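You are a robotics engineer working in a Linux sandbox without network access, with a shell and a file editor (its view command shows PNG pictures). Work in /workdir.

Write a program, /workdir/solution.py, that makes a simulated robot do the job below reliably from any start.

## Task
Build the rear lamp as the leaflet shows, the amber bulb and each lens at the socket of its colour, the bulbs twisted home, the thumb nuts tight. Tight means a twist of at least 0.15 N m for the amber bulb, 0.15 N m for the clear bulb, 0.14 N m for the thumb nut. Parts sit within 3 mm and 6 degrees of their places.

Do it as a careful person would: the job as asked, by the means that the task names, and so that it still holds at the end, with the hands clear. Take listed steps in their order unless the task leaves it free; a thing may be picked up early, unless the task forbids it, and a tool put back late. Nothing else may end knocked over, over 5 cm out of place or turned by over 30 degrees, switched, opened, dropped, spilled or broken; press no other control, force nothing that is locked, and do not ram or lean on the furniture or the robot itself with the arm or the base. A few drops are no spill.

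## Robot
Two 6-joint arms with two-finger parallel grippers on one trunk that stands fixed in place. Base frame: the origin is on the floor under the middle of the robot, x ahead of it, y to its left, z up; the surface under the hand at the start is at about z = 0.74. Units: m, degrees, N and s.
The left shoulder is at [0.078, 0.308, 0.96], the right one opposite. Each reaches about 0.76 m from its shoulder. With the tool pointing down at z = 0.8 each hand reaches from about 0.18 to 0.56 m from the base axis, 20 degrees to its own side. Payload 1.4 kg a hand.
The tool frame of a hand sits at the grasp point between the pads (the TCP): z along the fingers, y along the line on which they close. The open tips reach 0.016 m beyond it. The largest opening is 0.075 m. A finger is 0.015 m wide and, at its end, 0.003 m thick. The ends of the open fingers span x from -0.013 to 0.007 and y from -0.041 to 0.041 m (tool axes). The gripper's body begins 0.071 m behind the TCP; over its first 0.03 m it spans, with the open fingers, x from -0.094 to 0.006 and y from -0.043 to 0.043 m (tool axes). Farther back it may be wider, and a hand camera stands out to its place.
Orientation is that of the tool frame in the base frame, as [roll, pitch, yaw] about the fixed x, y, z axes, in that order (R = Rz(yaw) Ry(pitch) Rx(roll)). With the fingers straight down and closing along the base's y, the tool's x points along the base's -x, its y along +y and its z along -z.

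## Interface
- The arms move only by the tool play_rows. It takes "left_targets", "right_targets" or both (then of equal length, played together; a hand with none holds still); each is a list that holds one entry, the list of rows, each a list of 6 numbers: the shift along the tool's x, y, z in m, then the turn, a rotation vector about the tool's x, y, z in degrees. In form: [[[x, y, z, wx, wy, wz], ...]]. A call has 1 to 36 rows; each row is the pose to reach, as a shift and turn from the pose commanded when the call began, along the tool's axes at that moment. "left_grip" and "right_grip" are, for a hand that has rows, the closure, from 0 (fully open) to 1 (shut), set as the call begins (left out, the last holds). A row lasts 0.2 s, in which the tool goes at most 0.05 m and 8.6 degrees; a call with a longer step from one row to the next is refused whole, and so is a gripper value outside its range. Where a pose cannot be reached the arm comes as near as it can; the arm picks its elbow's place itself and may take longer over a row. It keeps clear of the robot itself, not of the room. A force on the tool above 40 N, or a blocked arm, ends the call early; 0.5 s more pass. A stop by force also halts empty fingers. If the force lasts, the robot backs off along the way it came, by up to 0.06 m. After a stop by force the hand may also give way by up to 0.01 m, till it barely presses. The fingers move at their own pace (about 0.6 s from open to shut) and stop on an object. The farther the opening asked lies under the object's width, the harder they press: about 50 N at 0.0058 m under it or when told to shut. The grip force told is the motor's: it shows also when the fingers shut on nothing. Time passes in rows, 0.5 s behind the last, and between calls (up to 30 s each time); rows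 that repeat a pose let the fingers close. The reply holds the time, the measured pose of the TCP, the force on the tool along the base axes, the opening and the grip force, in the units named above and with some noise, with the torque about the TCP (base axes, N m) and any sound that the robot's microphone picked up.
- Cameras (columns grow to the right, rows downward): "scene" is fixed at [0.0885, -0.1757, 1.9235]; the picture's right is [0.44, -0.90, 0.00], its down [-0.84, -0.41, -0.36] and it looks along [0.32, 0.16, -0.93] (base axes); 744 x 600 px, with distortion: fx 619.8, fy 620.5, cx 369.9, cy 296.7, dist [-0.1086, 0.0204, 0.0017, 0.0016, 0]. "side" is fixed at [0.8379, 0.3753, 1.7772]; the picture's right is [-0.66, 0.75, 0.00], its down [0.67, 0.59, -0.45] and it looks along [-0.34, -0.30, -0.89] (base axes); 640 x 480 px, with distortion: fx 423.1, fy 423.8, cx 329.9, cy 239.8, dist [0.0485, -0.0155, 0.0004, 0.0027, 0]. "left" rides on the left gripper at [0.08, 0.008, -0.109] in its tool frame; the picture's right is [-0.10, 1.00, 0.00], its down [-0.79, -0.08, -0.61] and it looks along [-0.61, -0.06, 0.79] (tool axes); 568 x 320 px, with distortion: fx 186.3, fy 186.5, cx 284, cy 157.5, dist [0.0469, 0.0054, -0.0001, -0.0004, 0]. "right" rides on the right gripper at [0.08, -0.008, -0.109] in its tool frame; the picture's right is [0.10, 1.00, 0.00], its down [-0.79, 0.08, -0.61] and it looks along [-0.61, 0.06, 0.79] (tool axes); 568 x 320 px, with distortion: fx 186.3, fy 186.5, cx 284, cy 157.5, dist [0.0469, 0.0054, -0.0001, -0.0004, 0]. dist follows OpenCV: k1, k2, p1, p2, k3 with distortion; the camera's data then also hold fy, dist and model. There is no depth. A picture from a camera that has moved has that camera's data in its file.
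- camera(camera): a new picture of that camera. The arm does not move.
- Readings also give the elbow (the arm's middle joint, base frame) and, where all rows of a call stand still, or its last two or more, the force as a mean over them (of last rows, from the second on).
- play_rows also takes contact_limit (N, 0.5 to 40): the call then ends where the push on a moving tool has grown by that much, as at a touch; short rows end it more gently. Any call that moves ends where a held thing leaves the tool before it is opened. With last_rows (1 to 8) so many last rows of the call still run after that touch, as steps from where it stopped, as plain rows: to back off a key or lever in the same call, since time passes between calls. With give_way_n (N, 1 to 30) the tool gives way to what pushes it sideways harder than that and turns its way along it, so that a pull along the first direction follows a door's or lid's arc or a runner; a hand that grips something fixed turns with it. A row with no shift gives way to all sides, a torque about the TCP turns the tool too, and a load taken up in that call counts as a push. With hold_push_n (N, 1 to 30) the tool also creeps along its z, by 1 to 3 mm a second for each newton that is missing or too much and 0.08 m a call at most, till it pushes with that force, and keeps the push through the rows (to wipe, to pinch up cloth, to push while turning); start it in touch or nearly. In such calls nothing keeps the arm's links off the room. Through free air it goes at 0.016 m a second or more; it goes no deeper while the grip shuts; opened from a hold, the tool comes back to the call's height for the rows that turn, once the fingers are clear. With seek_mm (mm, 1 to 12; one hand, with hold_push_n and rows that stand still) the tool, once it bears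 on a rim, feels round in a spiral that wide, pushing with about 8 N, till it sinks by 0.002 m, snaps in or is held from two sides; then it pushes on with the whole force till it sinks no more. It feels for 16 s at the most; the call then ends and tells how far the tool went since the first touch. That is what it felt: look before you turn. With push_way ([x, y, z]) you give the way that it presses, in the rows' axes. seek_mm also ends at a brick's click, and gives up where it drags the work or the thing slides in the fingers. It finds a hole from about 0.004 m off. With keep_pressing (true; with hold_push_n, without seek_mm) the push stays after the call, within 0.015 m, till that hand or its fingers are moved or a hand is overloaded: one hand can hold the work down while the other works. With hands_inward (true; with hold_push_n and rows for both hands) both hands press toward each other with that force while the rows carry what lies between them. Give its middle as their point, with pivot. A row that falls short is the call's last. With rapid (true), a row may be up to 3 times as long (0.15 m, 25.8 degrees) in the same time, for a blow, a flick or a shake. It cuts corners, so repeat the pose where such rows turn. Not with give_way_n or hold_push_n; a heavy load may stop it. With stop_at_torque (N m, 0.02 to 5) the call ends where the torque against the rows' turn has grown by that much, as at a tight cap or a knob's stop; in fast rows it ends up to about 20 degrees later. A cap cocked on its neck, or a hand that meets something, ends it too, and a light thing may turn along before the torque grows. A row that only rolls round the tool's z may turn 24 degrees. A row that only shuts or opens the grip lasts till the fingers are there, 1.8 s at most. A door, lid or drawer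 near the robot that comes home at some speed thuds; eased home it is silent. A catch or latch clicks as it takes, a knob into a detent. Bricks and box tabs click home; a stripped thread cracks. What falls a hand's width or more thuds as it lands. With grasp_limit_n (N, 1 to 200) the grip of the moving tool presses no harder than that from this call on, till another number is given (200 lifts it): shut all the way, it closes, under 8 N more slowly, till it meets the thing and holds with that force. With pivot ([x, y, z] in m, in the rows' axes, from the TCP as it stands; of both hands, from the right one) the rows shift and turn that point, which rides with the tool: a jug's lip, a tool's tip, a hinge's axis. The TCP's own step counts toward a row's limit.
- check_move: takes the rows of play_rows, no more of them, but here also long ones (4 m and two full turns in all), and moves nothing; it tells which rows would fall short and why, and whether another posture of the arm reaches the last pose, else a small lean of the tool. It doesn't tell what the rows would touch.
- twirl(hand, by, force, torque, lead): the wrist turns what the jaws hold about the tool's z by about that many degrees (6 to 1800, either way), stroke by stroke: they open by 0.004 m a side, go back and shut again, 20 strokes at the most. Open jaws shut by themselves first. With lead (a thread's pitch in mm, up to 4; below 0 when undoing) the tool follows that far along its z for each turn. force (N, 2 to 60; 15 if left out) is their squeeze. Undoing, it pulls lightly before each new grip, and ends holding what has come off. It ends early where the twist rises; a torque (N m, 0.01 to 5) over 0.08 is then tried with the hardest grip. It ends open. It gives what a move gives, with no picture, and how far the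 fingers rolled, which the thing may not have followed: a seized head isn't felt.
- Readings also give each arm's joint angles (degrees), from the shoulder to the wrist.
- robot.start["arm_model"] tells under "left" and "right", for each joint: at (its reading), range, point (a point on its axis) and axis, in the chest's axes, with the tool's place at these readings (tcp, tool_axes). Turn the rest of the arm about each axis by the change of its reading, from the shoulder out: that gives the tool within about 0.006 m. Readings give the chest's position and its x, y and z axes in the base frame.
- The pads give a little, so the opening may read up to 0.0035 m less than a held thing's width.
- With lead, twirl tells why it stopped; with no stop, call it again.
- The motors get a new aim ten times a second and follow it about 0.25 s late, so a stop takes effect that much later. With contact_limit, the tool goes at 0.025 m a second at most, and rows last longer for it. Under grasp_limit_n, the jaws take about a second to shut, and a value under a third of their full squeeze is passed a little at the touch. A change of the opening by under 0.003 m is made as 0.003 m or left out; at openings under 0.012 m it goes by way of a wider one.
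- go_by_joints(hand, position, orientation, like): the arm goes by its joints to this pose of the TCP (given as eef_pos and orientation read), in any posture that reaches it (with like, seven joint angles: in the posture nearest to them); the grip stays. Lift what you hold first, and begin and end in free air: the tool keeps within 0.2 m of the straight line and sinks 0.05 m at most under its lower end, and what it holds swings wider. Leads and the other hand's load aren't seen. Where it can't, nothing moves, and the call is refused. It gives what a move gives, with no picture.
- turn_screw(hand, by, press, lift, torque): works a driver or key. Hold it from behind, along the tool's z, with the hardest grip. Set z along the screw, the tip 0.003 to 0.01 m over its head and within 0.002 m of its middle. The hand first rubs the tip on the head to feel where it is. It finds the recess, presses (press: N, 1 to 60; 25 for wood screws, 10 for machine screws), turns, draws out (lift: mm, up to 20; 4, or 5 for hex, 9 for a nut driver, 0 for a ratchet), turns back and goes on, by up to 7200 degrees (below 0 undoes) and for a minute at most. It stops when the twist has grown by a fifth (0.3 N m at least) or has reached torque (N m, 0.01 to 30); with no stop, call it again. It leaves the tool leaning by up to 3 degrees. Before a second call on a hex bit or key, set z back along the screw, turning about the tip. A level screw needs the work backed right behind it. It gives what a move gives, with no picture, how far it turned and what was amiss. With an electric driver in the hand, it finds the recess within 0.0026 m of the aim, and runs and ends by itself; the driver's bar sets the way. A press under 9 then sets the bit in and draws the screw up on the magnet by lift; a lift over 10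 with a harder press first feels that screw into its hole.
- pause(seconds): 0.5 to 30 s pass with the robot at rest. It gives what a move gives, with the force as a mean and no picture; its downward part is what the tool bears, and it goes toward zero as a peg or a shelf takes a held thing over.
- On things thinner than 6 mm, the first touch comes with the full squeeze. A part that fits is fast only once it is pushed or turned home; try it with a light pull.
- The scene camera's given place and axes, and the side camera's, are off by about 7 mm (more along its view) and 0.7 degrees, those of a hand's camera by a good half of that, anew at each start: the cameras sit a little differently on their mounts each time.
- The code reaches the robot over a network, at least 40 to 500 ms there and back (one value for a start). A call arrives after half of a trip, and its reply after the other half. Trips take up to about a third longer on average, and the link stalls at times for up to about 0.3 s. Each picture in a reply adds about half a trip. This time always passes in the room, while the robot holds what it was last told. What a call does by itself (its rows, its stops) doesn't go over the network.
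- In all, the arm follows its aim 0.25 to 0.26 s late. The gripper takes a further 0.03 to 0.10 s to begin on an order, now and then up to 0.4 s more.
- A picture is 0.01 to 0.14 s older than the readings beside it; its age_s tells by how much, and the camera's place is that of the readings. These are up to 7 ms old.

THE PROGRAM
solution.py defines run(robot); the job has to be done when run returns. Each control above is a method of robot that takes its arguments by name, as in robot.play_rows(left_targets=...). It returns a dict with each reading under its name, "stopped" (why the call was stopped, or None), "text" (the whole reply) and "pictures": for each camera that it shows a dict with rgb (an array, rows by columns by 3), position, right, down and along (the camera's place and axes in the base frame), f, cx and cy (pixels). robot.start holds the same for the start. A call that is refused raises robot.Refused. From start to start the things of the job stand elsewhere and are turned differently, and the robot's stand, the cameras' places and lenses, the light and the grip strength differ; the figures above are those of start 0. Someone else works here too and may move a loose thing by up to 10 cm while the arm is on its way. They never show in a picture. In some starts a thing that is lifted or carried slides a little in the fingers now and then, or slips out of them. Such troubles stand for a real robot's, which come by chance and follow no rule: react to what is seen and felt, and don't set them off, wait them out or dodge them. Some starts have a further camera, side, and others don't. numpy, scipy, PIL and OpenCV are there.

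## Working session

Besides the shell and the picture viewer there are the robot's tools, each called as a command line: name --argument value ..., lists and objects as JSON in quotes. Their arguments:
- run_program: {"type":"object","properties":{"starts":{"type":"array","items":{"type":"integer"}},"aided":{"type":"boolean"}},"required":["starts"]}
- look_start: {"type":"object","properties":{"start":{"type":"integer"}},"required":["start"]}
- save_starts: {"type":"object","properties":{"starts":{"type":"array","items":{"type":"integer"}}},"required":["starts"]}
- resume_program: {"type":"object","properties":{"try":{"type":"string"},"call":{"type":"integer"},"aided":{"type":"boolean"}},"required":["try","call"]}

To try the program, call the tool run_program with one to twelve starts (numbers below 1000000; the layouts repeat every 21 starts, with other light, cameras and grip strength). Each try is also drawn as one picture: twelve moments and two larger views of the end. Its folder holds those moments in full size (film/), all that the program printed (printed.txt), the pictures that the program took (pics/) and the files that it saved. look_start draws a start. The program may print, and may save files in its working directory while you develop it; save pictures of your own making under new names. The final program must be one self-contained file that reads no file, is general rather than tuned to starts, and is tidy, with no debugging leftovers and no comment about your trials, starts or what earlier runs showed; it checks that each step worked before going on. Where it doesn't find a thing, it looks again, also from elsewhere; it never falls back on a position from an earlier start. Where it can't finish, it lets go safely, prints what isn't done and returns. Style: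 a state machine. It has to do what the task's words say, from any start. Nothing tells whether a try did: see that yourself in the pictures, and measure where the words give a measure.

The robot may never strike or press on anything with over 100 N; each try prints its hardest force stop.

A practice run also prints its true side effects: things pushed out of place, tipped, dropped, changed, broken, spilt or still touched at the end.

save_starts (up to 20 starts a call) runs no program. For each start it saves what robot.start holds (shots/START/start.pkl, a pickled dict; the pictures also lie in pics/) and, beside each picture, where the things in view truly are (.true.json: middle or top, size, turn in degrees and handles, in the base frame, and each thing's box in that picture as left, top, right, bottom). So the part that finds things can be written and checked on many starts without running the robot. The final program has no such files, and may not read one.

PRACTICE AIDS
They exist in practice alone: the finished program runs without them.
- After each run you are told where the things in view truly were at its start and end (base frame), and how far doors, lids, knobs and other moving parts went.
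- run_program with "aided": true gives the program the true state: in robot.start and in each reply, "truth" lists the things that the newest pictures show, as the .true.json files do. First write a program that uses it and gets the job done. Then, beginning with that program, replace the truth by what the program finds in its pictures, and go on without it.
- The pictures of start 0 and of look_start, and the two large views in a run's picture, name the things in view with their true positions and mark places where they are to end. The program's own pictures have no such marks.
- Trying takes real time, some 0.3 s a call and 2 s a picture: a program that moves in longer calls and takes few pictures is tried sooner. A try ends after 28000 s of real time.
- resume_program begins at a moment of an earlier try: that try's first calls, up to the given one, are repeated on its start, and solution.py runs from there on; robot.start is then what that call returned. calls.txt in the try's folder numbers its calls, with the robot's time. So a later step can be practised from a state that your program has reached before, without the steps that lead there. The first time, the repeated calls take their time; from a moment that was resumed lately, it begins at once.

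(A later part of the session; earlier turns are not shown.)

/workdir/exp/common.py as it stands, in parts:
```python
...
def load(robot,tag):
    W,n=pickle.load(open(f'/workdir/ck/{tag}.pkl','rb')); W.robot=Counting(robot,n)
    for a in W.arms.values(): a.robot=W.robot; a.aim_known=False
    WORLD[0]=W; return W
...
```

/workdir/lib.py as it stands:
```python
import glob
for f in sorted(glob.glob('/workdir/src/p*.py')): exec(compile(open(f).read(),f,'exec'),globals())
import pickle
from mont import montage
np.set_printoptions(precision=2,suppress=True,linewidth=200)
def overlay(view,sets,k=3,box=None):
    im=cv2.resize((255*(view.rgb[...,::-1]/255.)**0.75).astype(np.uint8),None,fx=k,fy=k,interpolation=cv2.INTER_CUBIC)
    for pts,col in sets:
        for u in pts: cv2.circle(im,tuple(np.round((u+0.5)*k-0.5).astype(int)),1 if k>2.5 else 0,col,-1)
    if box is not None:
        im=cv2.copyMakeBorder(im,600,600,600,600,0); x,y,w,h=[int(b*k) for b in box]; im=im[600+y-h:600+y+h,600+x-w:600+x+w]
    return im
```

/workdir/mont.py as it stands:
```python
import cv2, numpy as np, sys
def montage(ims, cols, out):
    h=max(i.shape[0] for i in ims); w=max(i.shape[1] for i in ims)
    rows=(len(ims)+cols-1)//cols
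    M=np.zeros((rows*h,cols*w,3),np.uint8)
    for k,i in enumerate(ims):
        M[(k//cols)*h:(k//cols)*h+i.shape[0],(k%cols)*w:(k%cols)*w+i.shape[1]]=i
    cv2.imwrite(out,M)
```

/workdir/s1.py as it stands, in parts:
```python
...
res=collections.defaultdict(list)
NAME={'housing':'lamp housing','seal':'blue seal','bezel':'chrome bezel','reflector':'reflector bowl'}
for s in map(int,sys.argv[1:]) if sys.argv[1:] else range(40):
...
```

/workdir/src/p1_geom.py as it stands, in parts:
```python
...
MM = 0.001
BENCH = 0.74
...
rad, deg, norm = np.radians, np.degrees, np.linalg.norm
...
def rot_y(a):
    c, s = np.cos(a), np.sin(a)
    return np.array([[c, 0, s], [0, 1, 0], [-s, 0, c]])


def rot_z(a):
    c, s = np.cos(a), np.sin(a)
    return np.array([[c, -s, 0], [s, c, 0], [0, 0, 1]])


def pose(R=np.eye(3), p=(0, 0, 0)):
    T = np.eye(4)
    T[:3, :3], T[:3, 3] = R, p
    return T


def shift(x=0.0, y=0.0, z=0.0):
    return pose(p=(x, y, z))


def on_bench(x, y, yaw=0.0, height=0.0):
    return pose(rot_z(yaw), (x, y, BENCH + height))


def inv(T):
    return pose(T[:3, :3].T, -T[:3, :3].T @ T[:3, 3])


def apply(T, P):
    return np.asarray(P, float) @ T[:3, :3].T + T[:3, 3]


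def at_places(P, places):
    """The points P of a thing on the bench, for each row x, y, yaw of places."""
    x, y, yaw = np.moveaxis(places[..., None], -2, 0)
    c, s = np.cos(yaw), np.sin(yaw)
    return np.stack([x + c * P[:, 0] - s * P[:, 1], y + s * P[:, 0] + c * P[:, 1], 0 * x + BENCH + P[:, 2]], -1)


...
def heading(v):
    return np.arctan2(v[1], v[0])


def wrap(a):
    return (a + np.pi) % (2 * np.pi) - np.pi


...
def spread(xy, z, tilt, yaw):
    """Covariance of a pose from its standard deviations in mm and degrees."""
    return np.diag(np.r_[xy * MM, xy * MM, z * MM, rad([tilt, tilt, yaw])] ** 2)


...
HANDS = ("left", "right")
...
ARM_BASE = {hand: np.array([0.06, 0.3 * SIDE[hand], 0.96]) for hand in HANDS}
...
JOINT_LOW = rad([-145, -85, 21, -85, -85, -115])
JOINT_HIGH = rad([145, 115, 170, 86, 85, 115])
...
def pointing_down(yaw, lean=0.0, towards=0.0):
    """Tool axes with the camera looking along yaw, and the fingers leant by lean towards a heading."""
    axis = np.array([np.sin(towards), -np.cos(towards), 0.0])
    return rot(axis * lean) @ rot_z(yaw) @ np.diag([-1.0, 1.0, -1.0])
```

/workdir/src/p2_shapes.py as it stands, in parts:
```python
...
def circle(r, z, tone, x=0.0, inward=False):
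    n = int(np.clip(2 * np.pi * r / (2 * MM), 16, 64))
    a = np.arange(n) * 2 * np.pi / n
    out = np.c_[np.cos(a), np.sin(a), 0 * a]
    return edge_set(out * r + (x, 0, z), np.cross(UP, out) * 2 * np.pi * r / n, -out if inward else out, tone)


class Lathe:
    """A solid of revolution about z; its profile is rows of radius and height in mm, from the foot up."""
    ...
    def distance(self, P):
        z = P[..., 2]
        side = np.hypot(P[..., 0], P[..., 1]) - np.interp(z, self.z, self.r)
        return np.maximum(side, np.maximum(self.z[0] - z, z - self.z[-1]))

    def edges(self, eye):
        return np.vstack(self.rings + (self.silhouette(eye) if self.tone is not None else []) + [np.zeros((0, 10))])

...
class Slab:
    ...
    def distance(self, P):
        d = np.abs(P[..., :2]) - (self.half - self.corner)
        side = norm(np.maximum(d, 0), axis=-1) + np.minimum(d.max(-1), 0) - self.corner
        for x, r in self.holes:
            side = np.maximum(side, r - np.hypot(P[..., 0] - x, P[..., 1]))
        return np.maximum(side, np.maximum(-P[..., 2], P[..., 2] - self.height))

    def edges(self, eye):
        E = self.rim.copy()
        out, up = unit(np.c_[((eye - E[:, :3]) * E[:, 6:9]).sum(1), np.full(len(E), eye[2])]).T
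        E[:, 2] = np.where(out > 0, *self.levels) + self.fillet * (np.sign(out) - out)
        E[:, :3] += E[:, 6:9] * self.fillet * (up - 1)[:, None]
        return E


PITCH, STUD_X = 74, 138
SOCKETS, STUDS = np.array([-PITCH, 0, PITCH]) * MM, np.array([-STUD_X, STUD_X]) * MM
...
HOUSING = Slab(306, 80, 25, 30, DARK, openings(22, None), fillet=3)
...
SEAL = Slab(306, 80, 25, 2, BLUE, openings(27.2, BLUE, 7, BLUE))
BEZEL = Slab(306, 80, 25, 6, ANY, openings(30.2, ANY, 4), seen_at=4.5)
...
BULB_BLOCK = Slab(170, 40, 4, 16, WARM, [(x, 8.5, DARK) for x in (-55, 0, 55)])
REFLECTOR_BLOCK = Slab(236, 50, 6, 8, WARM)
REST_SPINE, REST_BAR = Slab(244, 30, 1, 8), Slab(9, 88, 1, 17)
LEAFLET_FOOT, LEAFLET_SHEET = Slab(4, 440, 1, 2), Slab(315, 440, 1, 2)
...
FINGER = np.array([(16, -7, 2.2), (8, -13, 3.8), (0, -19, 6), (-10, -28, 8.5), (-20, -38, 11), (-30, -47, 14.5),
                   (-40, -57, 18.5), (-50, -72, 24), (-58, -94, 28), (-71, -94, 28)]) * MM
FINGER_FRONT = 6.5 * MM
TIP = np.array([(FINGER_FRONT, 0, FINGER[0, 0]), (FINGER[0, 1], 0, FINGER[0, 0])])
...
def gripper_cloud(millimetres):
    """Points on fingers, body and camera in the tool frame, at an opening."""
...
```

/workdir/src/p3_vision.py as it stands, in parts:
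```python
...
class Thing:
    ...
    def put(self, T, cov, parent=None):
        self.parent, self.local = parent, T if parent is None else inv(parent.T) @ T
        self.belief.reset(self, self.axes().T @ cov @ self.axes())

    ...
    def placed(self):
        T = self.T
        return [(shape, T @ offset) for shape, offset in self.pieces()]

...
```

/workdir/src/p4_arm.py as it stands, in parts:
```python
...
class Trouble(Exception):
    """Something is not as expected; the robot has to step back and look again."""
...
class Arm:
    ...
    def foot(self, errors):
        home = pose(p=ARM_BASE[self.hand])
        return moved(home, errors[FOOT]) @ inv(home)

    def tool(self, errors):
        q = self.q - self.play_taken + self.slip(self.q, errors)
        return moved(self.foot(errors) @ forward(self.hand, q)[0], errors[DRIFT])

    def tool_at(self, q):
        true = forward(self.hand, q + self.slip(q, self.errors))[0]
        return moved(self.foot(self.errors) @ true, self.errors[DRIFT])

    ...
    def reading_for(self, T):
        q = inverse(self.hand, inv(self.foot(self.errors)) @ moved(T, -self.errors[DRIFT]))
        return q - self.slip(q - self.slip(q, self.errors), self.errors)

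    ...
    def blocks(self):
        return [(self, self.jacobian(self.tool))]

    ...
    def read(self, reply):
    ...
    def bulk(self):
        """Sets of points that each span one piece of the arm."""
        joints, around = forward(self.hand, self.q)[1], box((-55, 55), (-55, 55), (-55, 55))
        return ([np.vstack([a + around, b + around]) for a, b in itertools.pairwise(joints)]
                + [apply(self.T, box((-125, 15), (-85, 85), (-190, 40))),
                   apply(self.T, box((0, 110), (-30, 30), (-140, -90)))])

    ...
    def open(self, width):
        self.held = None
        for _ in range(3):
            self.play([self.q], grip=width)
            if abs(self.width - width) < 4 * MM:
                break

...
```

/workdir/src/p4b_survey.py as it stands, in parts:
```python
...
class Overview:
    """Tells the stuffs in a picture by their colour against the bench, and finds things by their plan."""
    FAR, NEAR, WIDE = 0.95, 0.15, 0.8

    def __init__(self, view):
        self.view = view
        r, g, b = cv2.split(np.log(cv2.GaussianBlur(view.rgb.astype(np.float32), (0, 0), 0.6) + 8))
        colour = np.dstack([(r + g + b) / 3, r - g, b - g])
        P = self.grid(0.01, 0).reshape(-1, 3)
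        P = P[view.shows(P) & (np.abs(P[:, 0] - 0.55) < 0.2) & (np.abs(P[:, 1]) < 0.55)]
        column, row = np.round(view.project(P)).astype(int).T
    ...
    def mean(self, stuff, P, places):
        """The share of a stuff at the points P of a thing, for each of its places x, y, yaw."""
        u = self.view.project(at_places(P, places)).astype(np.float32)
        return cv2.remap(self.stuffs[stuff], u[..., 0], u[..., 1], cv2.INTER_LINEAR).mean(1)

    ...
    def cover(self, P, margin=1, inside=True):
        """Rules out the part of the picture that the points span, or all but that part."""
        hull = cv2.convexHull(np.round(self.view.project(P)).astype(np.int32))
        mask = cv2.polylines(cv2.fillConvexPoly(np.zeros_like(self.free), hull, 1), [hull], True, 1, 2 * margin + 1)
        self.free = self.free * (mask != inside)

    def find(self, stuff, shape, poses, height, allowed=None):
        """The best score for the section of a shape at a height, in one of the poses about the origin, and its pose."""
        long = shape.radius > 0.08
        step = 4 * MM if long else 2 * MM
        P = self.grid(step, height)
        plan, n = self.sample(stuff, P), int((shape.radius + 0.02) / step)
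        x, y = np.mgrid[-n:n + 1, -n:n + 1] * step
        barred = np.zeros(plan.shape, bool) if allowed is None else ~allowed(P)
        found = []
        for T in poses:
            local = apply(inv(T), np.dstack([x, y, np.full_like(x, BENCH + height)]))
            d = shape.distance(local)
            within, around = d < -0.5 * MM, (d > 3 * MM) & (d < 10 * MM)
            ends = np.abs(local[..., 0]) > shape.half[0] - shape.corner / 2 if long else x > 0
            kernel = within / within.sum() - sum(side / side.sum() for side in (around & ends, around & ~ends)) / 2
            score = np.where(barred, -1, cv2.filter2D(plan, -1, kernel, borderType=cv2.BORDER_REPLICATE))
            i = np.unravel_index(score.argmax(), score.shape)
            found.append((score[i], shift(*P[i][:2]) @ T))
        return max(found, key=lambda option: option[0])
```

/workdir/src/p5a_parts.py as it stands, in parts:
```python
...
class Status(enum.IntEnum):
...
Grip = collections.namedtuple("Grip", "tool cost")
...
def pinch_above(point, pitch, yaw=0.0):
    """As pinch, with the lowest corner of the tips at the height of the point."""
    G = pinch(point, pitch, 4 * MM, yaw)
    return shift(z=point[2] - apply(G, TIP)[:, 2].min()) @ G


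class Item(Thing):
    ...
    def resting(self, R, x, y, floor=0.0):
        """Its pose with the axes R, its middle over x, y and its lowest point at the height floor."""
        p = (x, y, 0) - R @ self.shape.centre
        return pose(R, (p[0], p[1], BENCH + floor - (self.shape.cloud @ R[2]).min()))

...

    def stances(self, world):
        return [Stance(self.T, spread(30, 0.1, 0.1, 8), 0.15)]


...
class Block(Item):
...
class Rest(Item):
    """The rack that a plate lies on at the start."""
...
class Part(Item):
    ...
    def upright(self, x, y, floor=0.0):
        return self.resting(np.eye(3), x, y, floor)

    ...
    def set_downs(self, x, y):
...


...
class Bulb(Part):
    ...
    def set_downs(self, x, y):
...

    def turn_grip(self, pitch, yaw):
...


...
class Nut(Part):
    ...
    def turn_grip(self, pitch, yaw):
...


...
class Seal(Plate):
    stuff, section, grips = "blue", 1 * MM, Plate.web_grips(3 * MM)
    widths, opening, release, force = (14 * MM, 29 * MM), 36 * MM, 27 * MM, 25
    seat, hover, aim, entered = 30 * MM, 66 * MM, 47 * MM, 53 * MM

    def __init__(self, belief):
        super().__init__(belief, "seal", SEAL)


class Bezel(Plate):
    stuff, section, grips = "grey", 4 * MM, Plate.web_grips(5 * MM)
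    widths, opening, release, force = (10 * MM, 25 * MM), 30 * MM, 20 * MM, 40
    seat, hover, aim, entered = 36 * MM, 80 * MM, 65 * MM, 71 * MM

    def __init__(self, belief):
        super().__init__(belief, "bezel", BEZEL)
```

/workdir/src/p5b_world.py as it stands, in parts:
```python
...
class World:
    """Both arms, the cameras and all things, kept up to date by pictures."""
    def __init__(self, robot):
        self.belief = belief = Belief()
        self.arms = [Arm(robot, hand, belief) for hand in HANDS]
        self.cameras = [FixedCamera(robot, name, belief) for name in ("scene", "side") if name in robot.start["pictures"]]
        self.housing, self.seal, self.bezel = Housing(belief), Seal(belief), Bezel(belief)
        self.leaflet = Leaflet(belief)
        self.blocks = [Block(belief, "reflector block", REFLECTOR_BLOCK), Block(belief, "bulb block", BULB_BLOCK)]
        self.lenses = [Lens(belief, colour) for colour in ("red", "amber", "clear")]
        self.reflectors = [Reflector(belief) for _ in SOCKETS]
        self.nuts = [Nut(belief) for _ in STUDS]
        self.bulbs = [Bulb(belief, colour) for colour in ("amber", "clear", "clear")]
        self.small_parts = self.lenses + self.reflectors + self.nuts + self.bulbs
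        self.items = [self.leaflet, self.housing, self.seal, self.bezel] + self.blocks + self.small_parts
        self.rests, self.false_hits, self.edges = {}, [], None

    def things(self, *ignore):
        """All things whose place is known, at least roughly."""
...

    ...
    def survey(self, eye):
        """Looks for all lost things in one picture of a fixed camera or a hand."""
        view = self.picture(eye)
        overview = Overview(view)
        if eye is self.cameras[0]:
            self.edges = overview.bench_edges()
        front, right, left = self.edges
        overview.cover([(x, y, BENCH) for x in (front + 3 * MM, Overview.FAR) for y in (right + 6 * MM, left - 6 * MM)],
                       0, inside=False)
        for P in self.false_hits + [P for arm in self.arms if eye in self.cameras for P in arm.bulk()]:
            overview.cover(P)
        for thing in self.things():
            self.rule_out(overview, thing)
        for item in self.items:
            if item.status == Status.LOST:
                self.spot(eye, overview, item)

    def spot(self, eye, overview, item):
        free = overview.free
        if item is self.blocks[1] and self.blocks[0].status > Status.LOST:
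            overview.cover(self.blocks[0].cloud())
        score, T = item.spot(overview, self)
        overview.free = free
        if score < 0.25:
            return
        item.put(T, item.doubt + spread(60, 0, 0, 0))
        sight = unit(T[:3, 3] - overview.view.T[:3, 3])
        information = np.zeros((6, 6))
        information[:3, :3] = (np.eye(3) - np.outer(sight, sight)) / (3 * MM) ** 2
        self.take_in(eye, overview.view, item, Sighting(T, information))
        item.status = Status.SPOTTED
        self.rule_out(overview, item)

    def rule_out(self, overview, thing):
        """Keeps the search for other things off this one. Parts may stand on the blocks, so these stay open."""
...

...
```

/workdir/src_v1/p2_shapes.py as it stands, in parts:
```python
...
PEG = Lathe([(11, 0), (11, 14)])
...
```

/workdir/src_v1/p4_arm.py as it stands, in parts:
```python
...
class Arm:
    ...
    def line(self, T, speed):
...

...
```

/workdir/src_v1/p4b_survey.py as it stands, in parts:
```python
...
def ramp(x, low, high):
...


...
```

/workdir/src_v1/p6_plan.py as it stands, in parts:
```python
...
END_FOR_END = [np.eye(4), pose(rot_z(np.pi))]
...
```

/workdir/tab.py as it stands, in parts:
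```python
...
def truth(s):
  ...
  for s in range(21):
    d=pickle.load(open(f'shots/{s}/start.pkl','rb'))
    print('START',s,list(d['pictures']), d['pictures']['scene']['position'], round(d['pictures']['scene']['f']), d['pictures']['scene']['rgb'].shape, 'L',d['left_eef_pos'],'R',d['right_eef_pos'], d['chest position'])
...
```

```bash
cd /workdir && python3 - <<'E'
s=open('src/p4b_survey.py').read()
s=s.replace("barred = np.zeros(plan.shape, bool) if allowed is None else ~allowed(P)","barred = P[..., 0] > self.REACHED if allowed is None else ~allowed(P)")
s=s.replace("FAR, NEAR, WIDE = 0.95, 0.15, 0.8","NEAR, REACHED, FAR, WIDE = 0.15, 0.83, 0.95, 0.8")
open('src/p4b_survey.py','w').write(s)
s=open('src/p5b_world.py').read()
a=s.index('        for P in self.false_hits'); b=s.index('        item.put(T, item.doubt')
s=s[:a]+'''        for P in [P for arm in self.arms if eye in self.cameras for P in arm.bulk()]:
            overview.cover(P)
        for thing in self.things():
            self.rule_out(overview, thing)
        for least, item in itertools.product((0.48, 0.28), self.items):
            if item.status == Status.LOST:
                self.spot(eye, overview, item, least if item in self.small_parts else 0.3)

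    def spot(self, eye, overview, item, least):
        free = overview.free
        for name, P in self.false_hits:
            if name == item.name:
                overview.cover(P)
        if item is self.blocks[1] and self.blocks[0].status > Status.LOST:
            overview.cover(self.blocks[0].cloud())
        score, T = item.spot(overview, self)
        overview.free = free
        if score < least:
            return
'''+s[b:]
open('src/p5b_world.py','w').write(s)
E
cat > src/p6a_plan.py <<'E'
# ---------------------------------------------------------------- planning the hands' work

RAISE = rad([0, -10, 0, 10, 0, 0])
FOLDED = rad([0, 5, 95, 80, 0, 0])

# How a part gets from one pose to another: the spin leaves it alike, and the grip is laid on that.
Transfer = collections.namedtuple("Transfer", "cost arm grip spin goal")


def posture_cost(q):
    """Grows as a posture nears the end of a joint; infinite beyond it."""
    room = np.minimum(q - JOINT_LOW, JOINT_HIGH - q)
    cost = (np.maximum(1 - room / rad(20), 0) ** 2).sum(-1) * 2 + 0.05 * q[..., 5] ** 2
    return np.where(room.min(-1) > rad(2), cost, np.inf)


class Floor:
    """A map of how far each point of the bench lies from the given sets of points."""
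    STEP, CORNER, SIZE = 4 * MM, np.array([0.0, -0.9]), (275, 450)

    def __init__(self, clouds):
        empty = np.ones(self.SIZE, np.uint8)
        for P in clouds:
            cv2.fillConvexPoly(empty, cv2.convexHull(self.cells(P)[:, ::-1].astype(np.int32)), 0)
        self.distance = cv2.distanceTransform(empty, cv2.DIST_L2, 5) * self.STEP

    def cells(self, P):
        return np.clip(np.round((P[..., :2] - self.CORNER) / self.STEP).astype(int), 0, np.array(self.SIZE) - 1)

    def room(self, P):
        i = self.cells(P)
        return self.distance[i[..., 0], i[..., 1]]


class Planner:
    """Finds grips and ways that the arms can reach, and that keep clear of all things but the ignored ones."""

    def __init__(self, world, *ignore):
        self.world, self.things = world, world.things(*ignore)
        self.solids = [(shape, inv(A), apply(A, shape.centre), apply(A, shape.cloud)[:, 2].max())
                       for thing in self.things for shape, A in thing.placed()]

    def clearance(self, P, enough=0.02):
        least = min(enough, P[:, 2].min() - BENCH)
        middle = P.mean(0)
        extent = norm(P - middle, axis=1).max()
        for shape, to_shape, centre, top in self.solids:
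            if norm(centre - middle) < extent + shape.radius + least:
                near = P[P[:, 2] < top + least]
                if len(near):
                    least = min(least, shape.distance(apply(to_shape, near)).min())
        return least

    def crowding(self, T, opening):
        """Grows as the gripper at T nears things; infinite if it would touch."""
        cloud = gripper_cloud(round(opening / MM))
        ends = cloud[:, 2] > -0.02
        tips = self.clearance(apply(T, cloud[ends]))
        rest = self.clearance(apply(T, cloud[~ends])) if tips > 0.5 * MM else 0
        return np.exp(-tips / (3 * MM)) * 3 + np.exp(-rest / (6 * MM)) * 6 if rest > 4 * MM else np.inf

    @staticmethod
    def strain(arm, poses):
        """The cost of coming straight down to each of the tool's poses."""
        cost = np.maximum(*(posture_cost(arm.reading_for(shift(z=z) @ poses)) for z in (0, 0.05)))
        return np.where(poses[..., 2, 2] < -0.3, cost, np.inf)

    def cheapest(self, arm, poses, opening, limit=np.inf):
        """The least cost among the tool's poses, and its index."""
        strain, best = self.strain(arm, poses), (np.inf, 0)
        for i in np.argsort(strain):
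            if strain[i] >= min(best[0], limit):
                break
            best = min(best, (strain[i] + self.crowding(poses[i], opening), i))
        return best

    def transfer(self, part, start, goal, limit=np.inf):
        """The cheapest way to carry a part from one pose to another in one grip, or None."""
        options, best = [], None
        for arm, grip in itertools.product(self.world.arms, part.grips):
            ends = [T @ part.spins @ grip.tool for T in (start, goal)]
            options.append((grip.cost + sum(self.strain(arm, poses).min() for poses in ends), arm, grip, ends))
        for least, arm, grip, ends in sorted(options, key=lambda option: option[0]):
            if least >= limit:
                break
            first, i = self.cheapest(arm, ends[0], part.opening, limit - grip.cost)
            cost = grip.cost + first + self.cheapest(arm, ends[1], part.release, limit - grip.cost - first)[0]
            if cost < limit:
                best, limit = Transfer(cost, arm, grip, part.spins[i], goal), cost
        return best

    def free_spots(self, part, keep_out=()):
        """Places where a part may be put down, each with its cost, handy and roomy ones first."""
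        front, right, left = self.world.edges
        P = np.stack(np.meshgrid(np.arange(front + 0.05, 0.66, 0.01), np.arange(right + 0.06, left - 0.06, 0.01)), -1)
        P = P.reshape(-1, 2)
        room = Floor([t.cloud() for t in self.things] + list(keep_out)).room(P) - part.shape.radius
        reach = np.min([norm(P - base[:2], axis=1) for base in ARM_BASE.values()], 0)
        cost = np.where(room > 8 * MM, 5 * np.exp(-room / (15 * MM)), np.inf) + 2 * ramp(P[:, 0] - front, 0.09, 0.04)
        rank, found = cost + 20 * np.maximum(reach - 0.44, 0), []
        while rank.min() < np.inf and len(found) < 30:
            i = rank.argmin()
            found.append((cost[i], P[i]))
            rank[norm(P - P[i], axis=1) < 0.055] = np.inf
        return found

    def relay(self, part, goal=None, keep_out=(), limit=np.inf):
        """The cheapest way to put a part down at a free spot from which it can go on to the goal, or None."""
        best = None
        for cost, (x, y) in self.free_spots(part, keep_out):
            cost += 3 * norm(part.middle()[:2] - (x, y))
            for T in part.set_downs(x, y):
                onward = Transfer(0, *[None] * 4) if goal is None else self.transfer(part, T, goal, limit - cost)
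                way = onward and self.transfer(part, part.T, T, limit - cost - onward.cost)
                if way:
                    best, limit = way, cost + onward.cost + way.cost
        return best

    def viewpoint(self, point, distance, turn=0.0, arms=None):
        """An arm and a tool pose from which its camera has a good view of a point."""
        options = []
        for arm in arms or self.world.arms:
            towards = heading(point - ARM_BASE[arm.hand])
            for lean, more, share in itertools.product((0, 15, 30, 45), (0, 0.04, 0.1, 0.2), (1, 0.5)):
                T = pose(pointing_down(towards + turn * share, rad(lean), towards), point) @ shift(z=-distance - more)
                options.append((posture_cost(arm.reading_for(T)) + (lean / 35) ** 2 + 40 * more + (1 - share)
                                + 3 * norm(point - ARM_BASE[arm.hand]), arm, T))
        for cost, arm, T in sorted(options, key=lambda option: option[0]):
            if cost < np.inf and self.clearance(apply(T, gripper_cloud(75)), 0.03) >= min(0.03, distance / 4):
                return arm, T
        raise Trouble("there is no good view")

    def stroke(self, part, axis):
        """An arm, a pitch and the yaws between which it can best turn a part about an upright axis."""
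        best = (0, None)
        for pitch, arm in itertools.product((0, 8, 15, 25), self.world.arms):
            yaws = heading(axis[:3, 3] - ARM_BASE[arm.hand]) + rad(np.arange(110, -111, -10))
            poses = np.array([axis @ part.turn_grip(pitch, yaw) for yaw in yaws])
            strain = self.strain(arm, poses)
            able = [s < 1.5 and self.crowding(T, part.turn_opening) < 3 for s, T in zip(strain, poses)]
            for works, run in itertools.groupby(range(len(yaws)), able.__getitem__):
                run = list(run)
                merit = (len(run) - 2) / (1 + pitch / 15) / (1 + strain[run].mean()) if works else 0
                if merit > best[0]:
                    best = merit, (arm, pitch, yaws[run[0]], yaws[run[-1]])
        return best[1]

    def route(self, arm, goal):
        """Postures that lead to the readings goal over all things."""
        cloud = gripper_cloud(round(arm.width / MM))
        if arm.held:
            cloud = np.vstack([cloud, apply(inv(arm.T), arm.held.cloud())])

        def room(q):
            return self.clearance(apply(arm.tool_at(q), cloud), 0.025)

        wanted, tried = min(room(arm.q), room(goal)) - 3 * MM, []
        for k in (0, 0.5, 1, 1.5, 2.2, 3):
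            stops = [np.clip(q + k * RAISE, JOINT_LOW, JOINT_HIGH) for q in (arm.q, goal)] * (k > 0)
            stops = [arm.q] + stops + [goal]
            rooms = [room(a + t * (b - a)) - (wanted if norm(b - a) < 0.5 else max(wanted, 0.02 * np.sin(np.pi * t)))
                     for a, b in itertools.pairwise(stops) for t in np.linspace(0, 1, int(norm(b - a) / 0.07) + 2)]
            tried.append((min(rooms), stops[1:]))
            if min(rooms) >= 0:
                break
        return max(tried, key=lambda way: way[0])[1]


E
cat > src/p6b_drag.py <<'E'
# ---------------------------------------------------------------- planning where the housing goes

def place_of(T):
    return np.array([T[0, 3], T[1, 3], heading(T[:3, 0])])


def trailed(places, stud, pull):
    """Where the housing gets to when a stud is pulled by a vector: its other stud follows like a trailer's axle."""
    way, length = np.arctan2(pull[..., 1], pull[..., 0]), norm(pull, axis=-1)
    flip = np.where(stud > 0, 0, np.pi)
    off = 2 * np.arctan(np.tan(wrap(places[..., 2] + flip - way) / 2) * np.exp(-length / np.ptp(STUDS)))
    before, after = places[..., 2], way + off - flip
    return np.stack([places[..., 0] + pull[..., 0] + stud * (np.cos(before) - np.cos(after)),
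                     places[..., 1] + pull[..., 1] + stud * (np.sin(before) - np.sin(after)), after], -1)


class Haul:
    """Plans pulls at the studs that bring the housing to where the hands can turn its bulbs and nuts."""
    AXES = np.array([(x, 0, 0) for x in np.r_[STUDS, SOCKETS]])
    DISCS = np.array([(x, y, 0) for x in np.linspace(-0.128, 0.128, 7) for y in (-0.015, 0.015)]
                     + [(0.108, 0.029, 0), (-0.108, -0.029, 0)])
    PULLS = np.array([(s * np.cos(a), s * np.sin(a)) for a in rad(np.arange(0, 360, 15))
                      for s in (0.025, 0.05, 0.08, 0.11, 0.15, 0.2, 0.26)])
    PULL_COST, CLEARING_COST = 1.2, 1.5

    def __init__(self, world):
        self.world, self.here = world, place_of(world.housing.T)
        loose = [t for t in world.things(world.housing) if t.parent is None]
        self.small = [t for t in loose if t in world.small_parts]
        self.floor = Floor([t.cloud() for t in loose if t not in self.small])
        self.bases = np.array([apply(arm.foot(arm.errors), ARM_BASE[arm.hand])[:2] for arm in world.arms])
        self.plates = [(plate, self.holds(plate)) for plate in (world.seal, world.bezel) if plate.parent is None]

    def holds(self, plate):
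        """The grips in which a plate can be picked up: cost, arm and tool."""
        planner = Planner(self.world, plate)
        found = [(grip.cost + planner.cheapest(arm, plate.T @ plate.spins @ grip.tool, plate.opening)[0], arm, grip.tool)
                 for arm in self.world.arms for grip in plate.grips]
        return [hold for hold in found if hold[0] < np.inf]

    def reach(self, P):
        return norm(P[..., None, :2] - self.bases, axis=-1)

    def awkwardness(self, places):
        """How hard the work on the housing is at each of the places."""
        reach = self.reach(at_places(self.AXES, places)).min(-1)
        cost = np.interp(reach, (0.18, 0.25, 0.45, 0.48, 0.51, 0.54, 0.9), (5, 0, 0, 0.4, 2, 6, 20)).sum(-1)
        for plate, holds in self.plates:
            if holds:
                goals = np.array([on_bench(*place, plate.aim) for place in places])[:, None] @ END_FOR_END
                ways = np.min([hold + Planner.strain(arm, goals @ tool).min(1) for hold, arm, tool in holds], 0)
                cost += np.minimum(ways - min(hold[0] for hold in holds), 10)
        return cost

    def nearness(self, places):
        """How far the housing keeps from fixed things and from the front edge, and from each small part."""
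        fixed = self.floor.room(at_places(self.DISCS, places)).min(-1) - 0.025
        edge = at_places(self.AXES[:2], places)[..., 0].min(-1) - self.world.edges[0] - 0.012
        d = np.array([t.middle()[:2] for t in self.small]).reshape(-1, 2) - places[..., None, :2]
        c, s = np.cos(places[..., 2:]), np.sin(places[..., 2:])
        out = np.maximum(np.abs([c * d[..., 0] + s * d[..., 1], c * d[..., 1] - s * d[..., 0]])
                         - np.reshape((0.128, 0.02), (2,) + (1,) * places.ndim), 0)
        return np.minimum(fixed, edge), norm(out, axis=0) - 0.025 - np.array([t.shape.radius for t in self.small])

    def plan(self):
        """The pulls as (stud, vector), the places passed, and the small parts in their way."""
        room, rooms = self.nearness(self.here)
        tightest, nearest = min(room - 3 * MM, 4 * MM), np.minimum(rooms - 3 * MM, 12 * MM)
        beam = [(0.0, self.here, np.zeros(len(self.small), bool), [])]
        best = (self.awkwardness(self.here[None])[0], beam[0])
        moves = [(stud, pull) for stud in STUDS for pull in self.PULLS]
        studs, pulls = (np.array(column) for column in zip(*moves))
        for _ in range(4):
            grown = {}
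            for cost, place, blockers, way in beam:
                start = at_places(self.AXES[:2], place)[(studs > 0).astype(int), :2]
                ends = self.reach(np.array([start, start + pulls]))
                reach = np.where(ends.min(0) > 0.22, ends.max(0), np.inf).min(-1)
                push = -(pulls * (start - place[:2])).sum(1) / STUDS[1]
                passed = trailed(place, studs[:, None], pulls[:, None] * np.linspace(0.125, 1, 8)[:, None])
                room, rooms = self.nearness(passed)
                hit = blockers | (rooms < nearest).any(1)
                costs = (cost + self.PULL_COST + self.CLEARING_COST * (hit.sum(1) - blockers.sum()) + 2 * norm(pulls, axis=1)
                         + 2 * ramp(reach, 0.58, 0.67) + 15 * np.maximum(push, 0) + 2 * ramp(room, 0.022, 0).mean(1))
                for i in np.nonzero((reach < 0.67) & (push < 0.09) & (room.min(1) > tightest) & (costs < best[0]))[0]:
                    key = tuple(np.round(passed[i, -1] / (0.02, 0.02, 0.12)))
                    if key not in grown or costs[i] < grown[key][0]:
                        grown[key] = costs[i], passed[i, -1], hit[i], way + [(*moves[i], passed[i])]
            if not grown:
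                break
            nodes = list(grown.values())
            totals = np.array([node[0] for node in nodes]) + self.awkwardness(np.array([node[1] for node in nodes]))
            beam = [nodes[i] for i in np.argsort(totals)[:80]]
            best = min(best, (totals.min(), beam[0]), key=lambda option: option[0])
        _, _, blockers, way = best[1]
        return way, [t for t, hit in zip(self.small, blockers) if hit]


E
cat > fw.py <<'E'
exec(open('lib.py').read())
import tab,sys,time
def fake_world(s):
    d=pickle.load(open(f'shots/{s}/start.pkl','rb')); T=tab.truth(s)
    for k in(21,-21):
        if 0<=s+k<40: T=T+[t for t in tab.truth(s+k) if t not in T]
    class R:
        start=d
        def camera(camera): return d
    W=World(R); W.survey(W.cameras[0]); NAME={'housing':'lamp housing','seal':'blue seal','bezel':'chrome bezel','reflector':'reflector bowl'}
    for it in W.items[1:]:
        t=next((t for t in T if t['name']==NAME.get(it.name,it.name)),None)
        if t is None:
            if not isinstance(it,Block): it.status=Status.LOST
            continue
        T=[u for u in T if u is not t and not(u['name']==t['name'] and norm(np.subtract(u['centre'],t['centre']))<.01)]; x,y,z=t['centre']; yaw=rad(t['yaw']); it.status=Status.KNOWN
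        if it is W.housing: x,y=x+.007*np.sin(yaw),y-.007*np.cos(yaw)
        if isinstance(it,Bulb): P=it.resting(rot_z(yaw)@rot_y(rad(82)),x,y) if t['tilt']>30 else it.upright(x,y,.004)
        elif isinstance(it,Reflector): P=it.resting(rot_z(yaw)@rot_y(rad(t['tilt'])),x,y,.008*(z>.762 and t['tilt']<5))
        else: P=it.resting(rot_z(yaw),x,y,it.raised)
        it.put(P,spread(1,1,1,1))
    W.rests={p:Rest(W.belief,p) for p in(W.seal,W.bezel)}
    return W
def draw(W,way=(),blockers=(),text=''):
    im=np.full((300,560,3),255,np.uint8); P=lambda p:np.stack([(.62-p[...,1])*450,(.88-p[...,0])*450],-1).astype(np.int32)
    cv2.line(im,*map(tuple,P(np.array([(W.edges[0],.7),(W.edges[0],-.7)]))),(0,0,0),1)
    for h in HANDS: cv2.circle(im,tuple(P(ARM_BASE[h])),int(.48*450),(200,200,200),1)
    for t in W.things(): cv2.polylines(im,[cv2.convexHull(P(t.cloud()))],True,(0,0,255) if t in blockers else (0,0,0) if t is W.housing else (150,120,0),1)
    for k,(stud,pull,passed) in enumerate(way):
        cv2.polylines(im,[cv2.convexHull(P(at_places(HOUSING.cloud,passed[-1])))],True,(0,160,0) if k==len(way)-1 else (170,220,170),1+(k==len(way)-1))
        e=at_places(np.array([(stud,0,0)]),passed[-1])[0,:2]; cv2.arrowedLine(im,tuple(P(e-pull)),tuple(P(e)),(255,0,0),1)
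    return cv2.putText(im,text,(4,18),0,.6,(0,0,255),2)
E
cat > q3.py <<'E'
exec(open('fw.py').read())
ims=[]
for s in map(int,sys.argv[1:]) if sys.argv[1:] else range(21):
    W=fake_world(s); t0=time.time(); H=Haul(W); way,bl=H.plan(); end=way[-1][2][-1] if way else H.here
    print(s,[(len(h),round(float(min([c[0] for c in h]+[99])),1)) for p,h in H.plates],'awk',H.awkwardness(np.array([H.here,end])),len(way),len(bl),f'{time.time()-t0:.0f}s')
    ims.append(draw(W,way,bl,str(s)))
montage([cv2.resize(i,None,fx=.85,fy=.85,interpolation=cv2.INTER_AREA) for i in ims],4,'v/m1.png')
E
python3 q3.py
```

```text
0 [(12, 2.4), (8, 1.8)] awk [9.1 0.1] 2 0 1s
1 [(0, 99.0), (0, 99.0)] awk [42.12  0.21] 3 3 1s
2 [(2, 4.4), (0, 99.0)] awk [46.26  0.09] 2 1 0s
3 [(14, 0.9), (11, 1.5)] awk [7.21 1.58] 2 0 1s
4 [(11, 3.0), (0, 99.0)] awk [33.95  0.1 ] 2 2 1s
5 [(1, 8.6), (1, 3.6)] awk [38.43  0.18] 2 1 1s
6 [(5, 3.3), (3, 3.0)] awk [62.76  0.56] 2 1 1s
7 [(3, 5.0), (0, 99.0)] awk [13.9   0.87] 1 0 0s
8 [(14, 1.2), (6, 2.3)] awk [14.04  0.75] 1 0 0s
9 [(5, 3.6), (0, 99.0)] awk [33.02  0.49] 2 2 1s
10 [(15, 1.5), (7, 1.9)] awk [29.61  0.39] 2 1 1s
11 [(4, 4.8), (1, 4.5)] awk [44.83  0.1 ] 3 1 1s
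12 [(7, 3.3), (0, 99.0)] awk [42.92  0.38] 2 2 1s
13 [(14, 1.5), (1, 3.6)] awk [24.69  0.12] 3 0 1s
14 [(5, 3.3), (1, 3.9)] awk [41.17  0.06] 2 2 1s
15 [(6, 2.5), (1, 4.6)] awk [8.73 0.38] 1 0 0s
16 [(9, 2.6), (0, 99.0)] awk [45.4   0.71] 2 3 1s
17 [(15, 1.2), (8, 1.9)] awk [18.35  0.29] 2 0 1s
18 [(7, 3.0), (0, 99.0)] awk [31.01  0.  ] 2 0 1s
19 [(6, 4.4), (0, 99.0)] awk [55.56  0.21] 3 2 1s
20 [(10, 3.0), (0, 99.0)] awk [1.07 1.07] 0 0 0s
```

```bash
cd /workdir && cat > q4.py <<'E'
exec(open('fw.py').read())
for s,k in((1,0),(5,0),(1,1),(4,1),(9,1),(16,1),(19,1)):
    W=fake_world(s); p=(W.seal,W.bezel)[k]; a=W.arms[k]; PL=Planner(W,p); PL0=Planner(W,p,*W.small_parts); o=[]
    for g,pit in zip(p.grips,np.repeat(range(-30,61,5),2)):
        poses=p.T@p.spins@g.tool; st=PL.strain(a,poses)
        if st.min()<np.inf:
            T=poses[st.argmin()]; c=gripper_cloud(round(p.opening/MM)); e=c[:,2]>-.02
            o.append(f'{pit}: s{st.min():.1f} tip{PL.clearance(apply(T,c[e]))*1e3:.0f} rest{PL.clearance(apply(T,c[~e]))*1e3:.0f}/{PL0.clearance(apply(T,c[~e]))*1e3:.0f}')
    print(s,p.name,p.T[:2,3],round(deg(heading(p.T[:3,0]))),' | '.join(o))
E
python3 q4.py
```

```text
1 seal [0.74 0.27] -112 45: s0.4 tip1 rest-4/19 | 50: s0.0 tip1 rest-15/15 | 55: s0.0 tip1 rest-11/1 | 55: s0.1 tip1 rest1/1 | 60: s0.0 tip0 rest-8/-5 | 60: s0.0 tip0 rest-5/-5
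5 seal [0.77 0.27] -116 55: s0.4 tip1 rest5/5 | 60: s0.0 tip0 rest-5/-5
1 bezel [ 0.69 -0.39] -90 35: s0.8 tip0 rest20/20 | 40: s0.0 tip-0 rest11/20 | 40: s0.0 tip-0 rest13/20 | 45: s0.0 tip-1 rest0/17 | 45: s0.0 tip-1 rest-1/17 | 50: s0.0 tip-1 rest-11/14 | 50: s0.0 tip-1 rest-16/14 | 55: s0.0 tip-1 rest-11/7 | 55: s0.0 tip-1 rest-17/7 | 60: s0.0 tip-2 rest-12/-7 | 60: s0.0 tip-2 rest-12/-7
4 bezel [ 0.71 -0.49] -107 50: s0.0 tip-1 rest-17/14 | 50: s0.0 tip-1 rest14/14 | 55: s0.0 tip-1 rest-18/7 | 55: s0.0 tip-1 rest7/7 | 60: s0.0 tip-2 rest-15/-7 | 60: s0.0 tip-2 rest-7/-7
9 bezel [ 0.73 -0.38] -94 45: s0.7 tip-1 rest15/17 | 50: s0.0 tip-1 rest-3/14 | 50: s0.0 tip-1 rest-2/14 | 55: s0.0 tip-1 rest-3/7 | 55: s0.0 tip-1 rest-2/7 | 60: s0.0 tip-2 rest-7/-7 | 60: s0.0 tip-2 rest-7/-7
16 bezel [ 0.7  -0.39] -96 40: s0.2 tip-0 rest19/20 | 40: s0.0 tip-0 rest9/20 | 45: s0.0 tip-1 rest12/17 | 45: s0.0 tip-1 rest-4/17 | 50: s0.0 tip-1 rest-5/14 | 50: s0.0 tip-1 rest-17/14 | 55: s0.0 tip-1 rest-5/7 | 55: s0.0 tip-1 rest-18/7 | 60: s0.0 tip-2 rest-7/-7 | 60: s0.0 tip-2 rest-15/-7
19 bezel [ 0.7  -0.38] -91 40: s0.1 tip-0 rest20/20 | 40: s0.0 tip-0 rest9/20 | 45: s0.0 tip-1 rest7/17 | 45: s0.0 tip-1 rest-4/17 | 50: s0.0 tip-1 rest-1/14 | 50: s0.0 tip-1 rest-17/14 | 55: s0.0 tip-1 rest-2/7 | 55: s0.0 tip-1 rest-18/7 | 60: s0.0 tip-2 rest-7/-7 | 60: s0.0 tip-2 rest-15/-7
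```

```bash
cd /workdir && python3 - <<'E'
s=open('src/p5a_parts.py').read()
a=s.index('    @staticmethod\n    def web_grips'); b=s.index('    def stances',a)
s=s[:a]+'''    @staticmethod
    def web_grips(thickness):
        """The tips reach 6 mm under the plate, and the fingers cross it midway on the web."""
        grips, depth = [], 6 * MM + thickness / 2
        edges = np.vstack([np.linspace(TIP[0], TIP[1], 40), np.linspace(TIP[0], (FINGER_FRONT, 0, -0.01), 40),
                           np.linspace(TIP[1], (FINGER[3, 1], 0, FINGER[3, 0]), 40)])
        for pitch, yaw in itertools.product(range(-30, 61, 3), (np.pi / 2, -np.pi / 2)):
            G = pinch_above((PITCH / 2 * MM, 0, -6 * MM), pitch, yaw)
            P = apply(G, edges)
            across = P[np.abs(P[:, 2] - P[:, 2].min() - depth) < 0.5 * MM, 1]
            grips.append(Grip(shift(y=-(across.min() + across.max()) / 2) @ G, (pitch / 30) ** 2))
        return grips

'''+s[b:]
s=s.replace("Plate.web_grips(3 * MM)","Plate.web_grips(SEAL.height)").replace("Plate.web_grips(5 * MM)","Plate.web_grips(BEZEL.height)")
open('src/p5a_parts.py','w').write(s)
s=open('src/p6b_drag.py').read()
s=s.replace("Planner(self.world, plate)","Planner(self.world, plate, self.world.housing, *self.small)")
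open('src/p6b_drag.py','w').write(s)
s=open('src/p2_shapes.py').read()
s=s.replace("REST_SPINE, REST_BAR","PEG = Lathe([(11, 8), (11, 14)])\nREST_SPINE, REST_BAR")
open('src/p2_shapes.py','w').write(s)
s=open('src/p5b_world.py').read()
s=s.replace('''[Block(belief, "reflector block", REFLECTOR_BLOCK), Block(belief, "bulb block", BULB_BLOCK)]''','''[Block(belief, "reflector block", REFLECTOR_BLOCK, [(PEG, shift(x)) for x in (-0.08, 0, 0.08)]),
                       Block(belief, "bulb block", BULB_BLOCK)]''')
open('src/p5b_world.py','w').write(s)
E
python3 q3.py | cut -c1-70 | paste - -
```

```text
0 [(19, 2.2), (32, 1.6)] awk [9.12 0.1 ] 2 0 1s	1 [(4, 4.1), (15, 3.0)] awk [52.77  0.26] 3 3 1s
2 [(4, 3.6), (15, 3.0)] awk [46.29  0.1 ] 2 1 1s	3 [(30, 1.5), (36, 1.4)] awk [7.21 1.57] 2 0 1s
4 [(19, 2.5), (8, 3.9)] awk [32.28  0.2 ] 2 2 1s	5 [(1, 7.1), (19, 2.4)] awk [38.42  0.18] 2 1 1s
6 [(11, 2.8), (23, 2.1)] awk [44.43  0.56] 2 1 1s	7 [(8, 3.3), (15, 2.9)] awk [13.9   0.89] 1 0 1s
8 [(28, 1.6), (28, 1.7)] awk [14.03  0.41] 1 0 0s	9 [(9, 3.3), (9, 3.9)] awk [33.04  0.51] 2 2 1s
10 [(26, 1.7), (30, 1.6)] awk [28.34  0.5 ] 2 1 1s	11 [(12, 3.2), (19, 2.5)] awk [44.33  0.11] 3 1 1s
12 [(13, 2.8), (13, 3.3)] awk [46.77  0.46] 2 2 1s	13 [(28, 1.7), (19, 2.3)] awk [16.71  0.13] 3 0 1s
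14 [(11, 2.9), (19, 2.5)] awk [31.41  0.06] 2 2 1s	15 [(14, 2.5), (18, 2.5)] awk [8.73 0.38] 1 0 0s
16 [(18, 2.5), (14, 3.3)] awk [44.95  0.73] 2 3 1s	17 [(31, 1.6), (31, 1.6)] awk [18.    0.29] 2 0 1s
18 [(14, 2.6), (18, 2.5)] awk [41.01  0.5 ] 2 0 1s	19 [(10, 3.4), (15, 3.0)] awk [57.38  0.17] 3 2 1s
20 [(18, 2.6), (17, 2.8)] awk [1.09 1.09] 0 0 0s	
```

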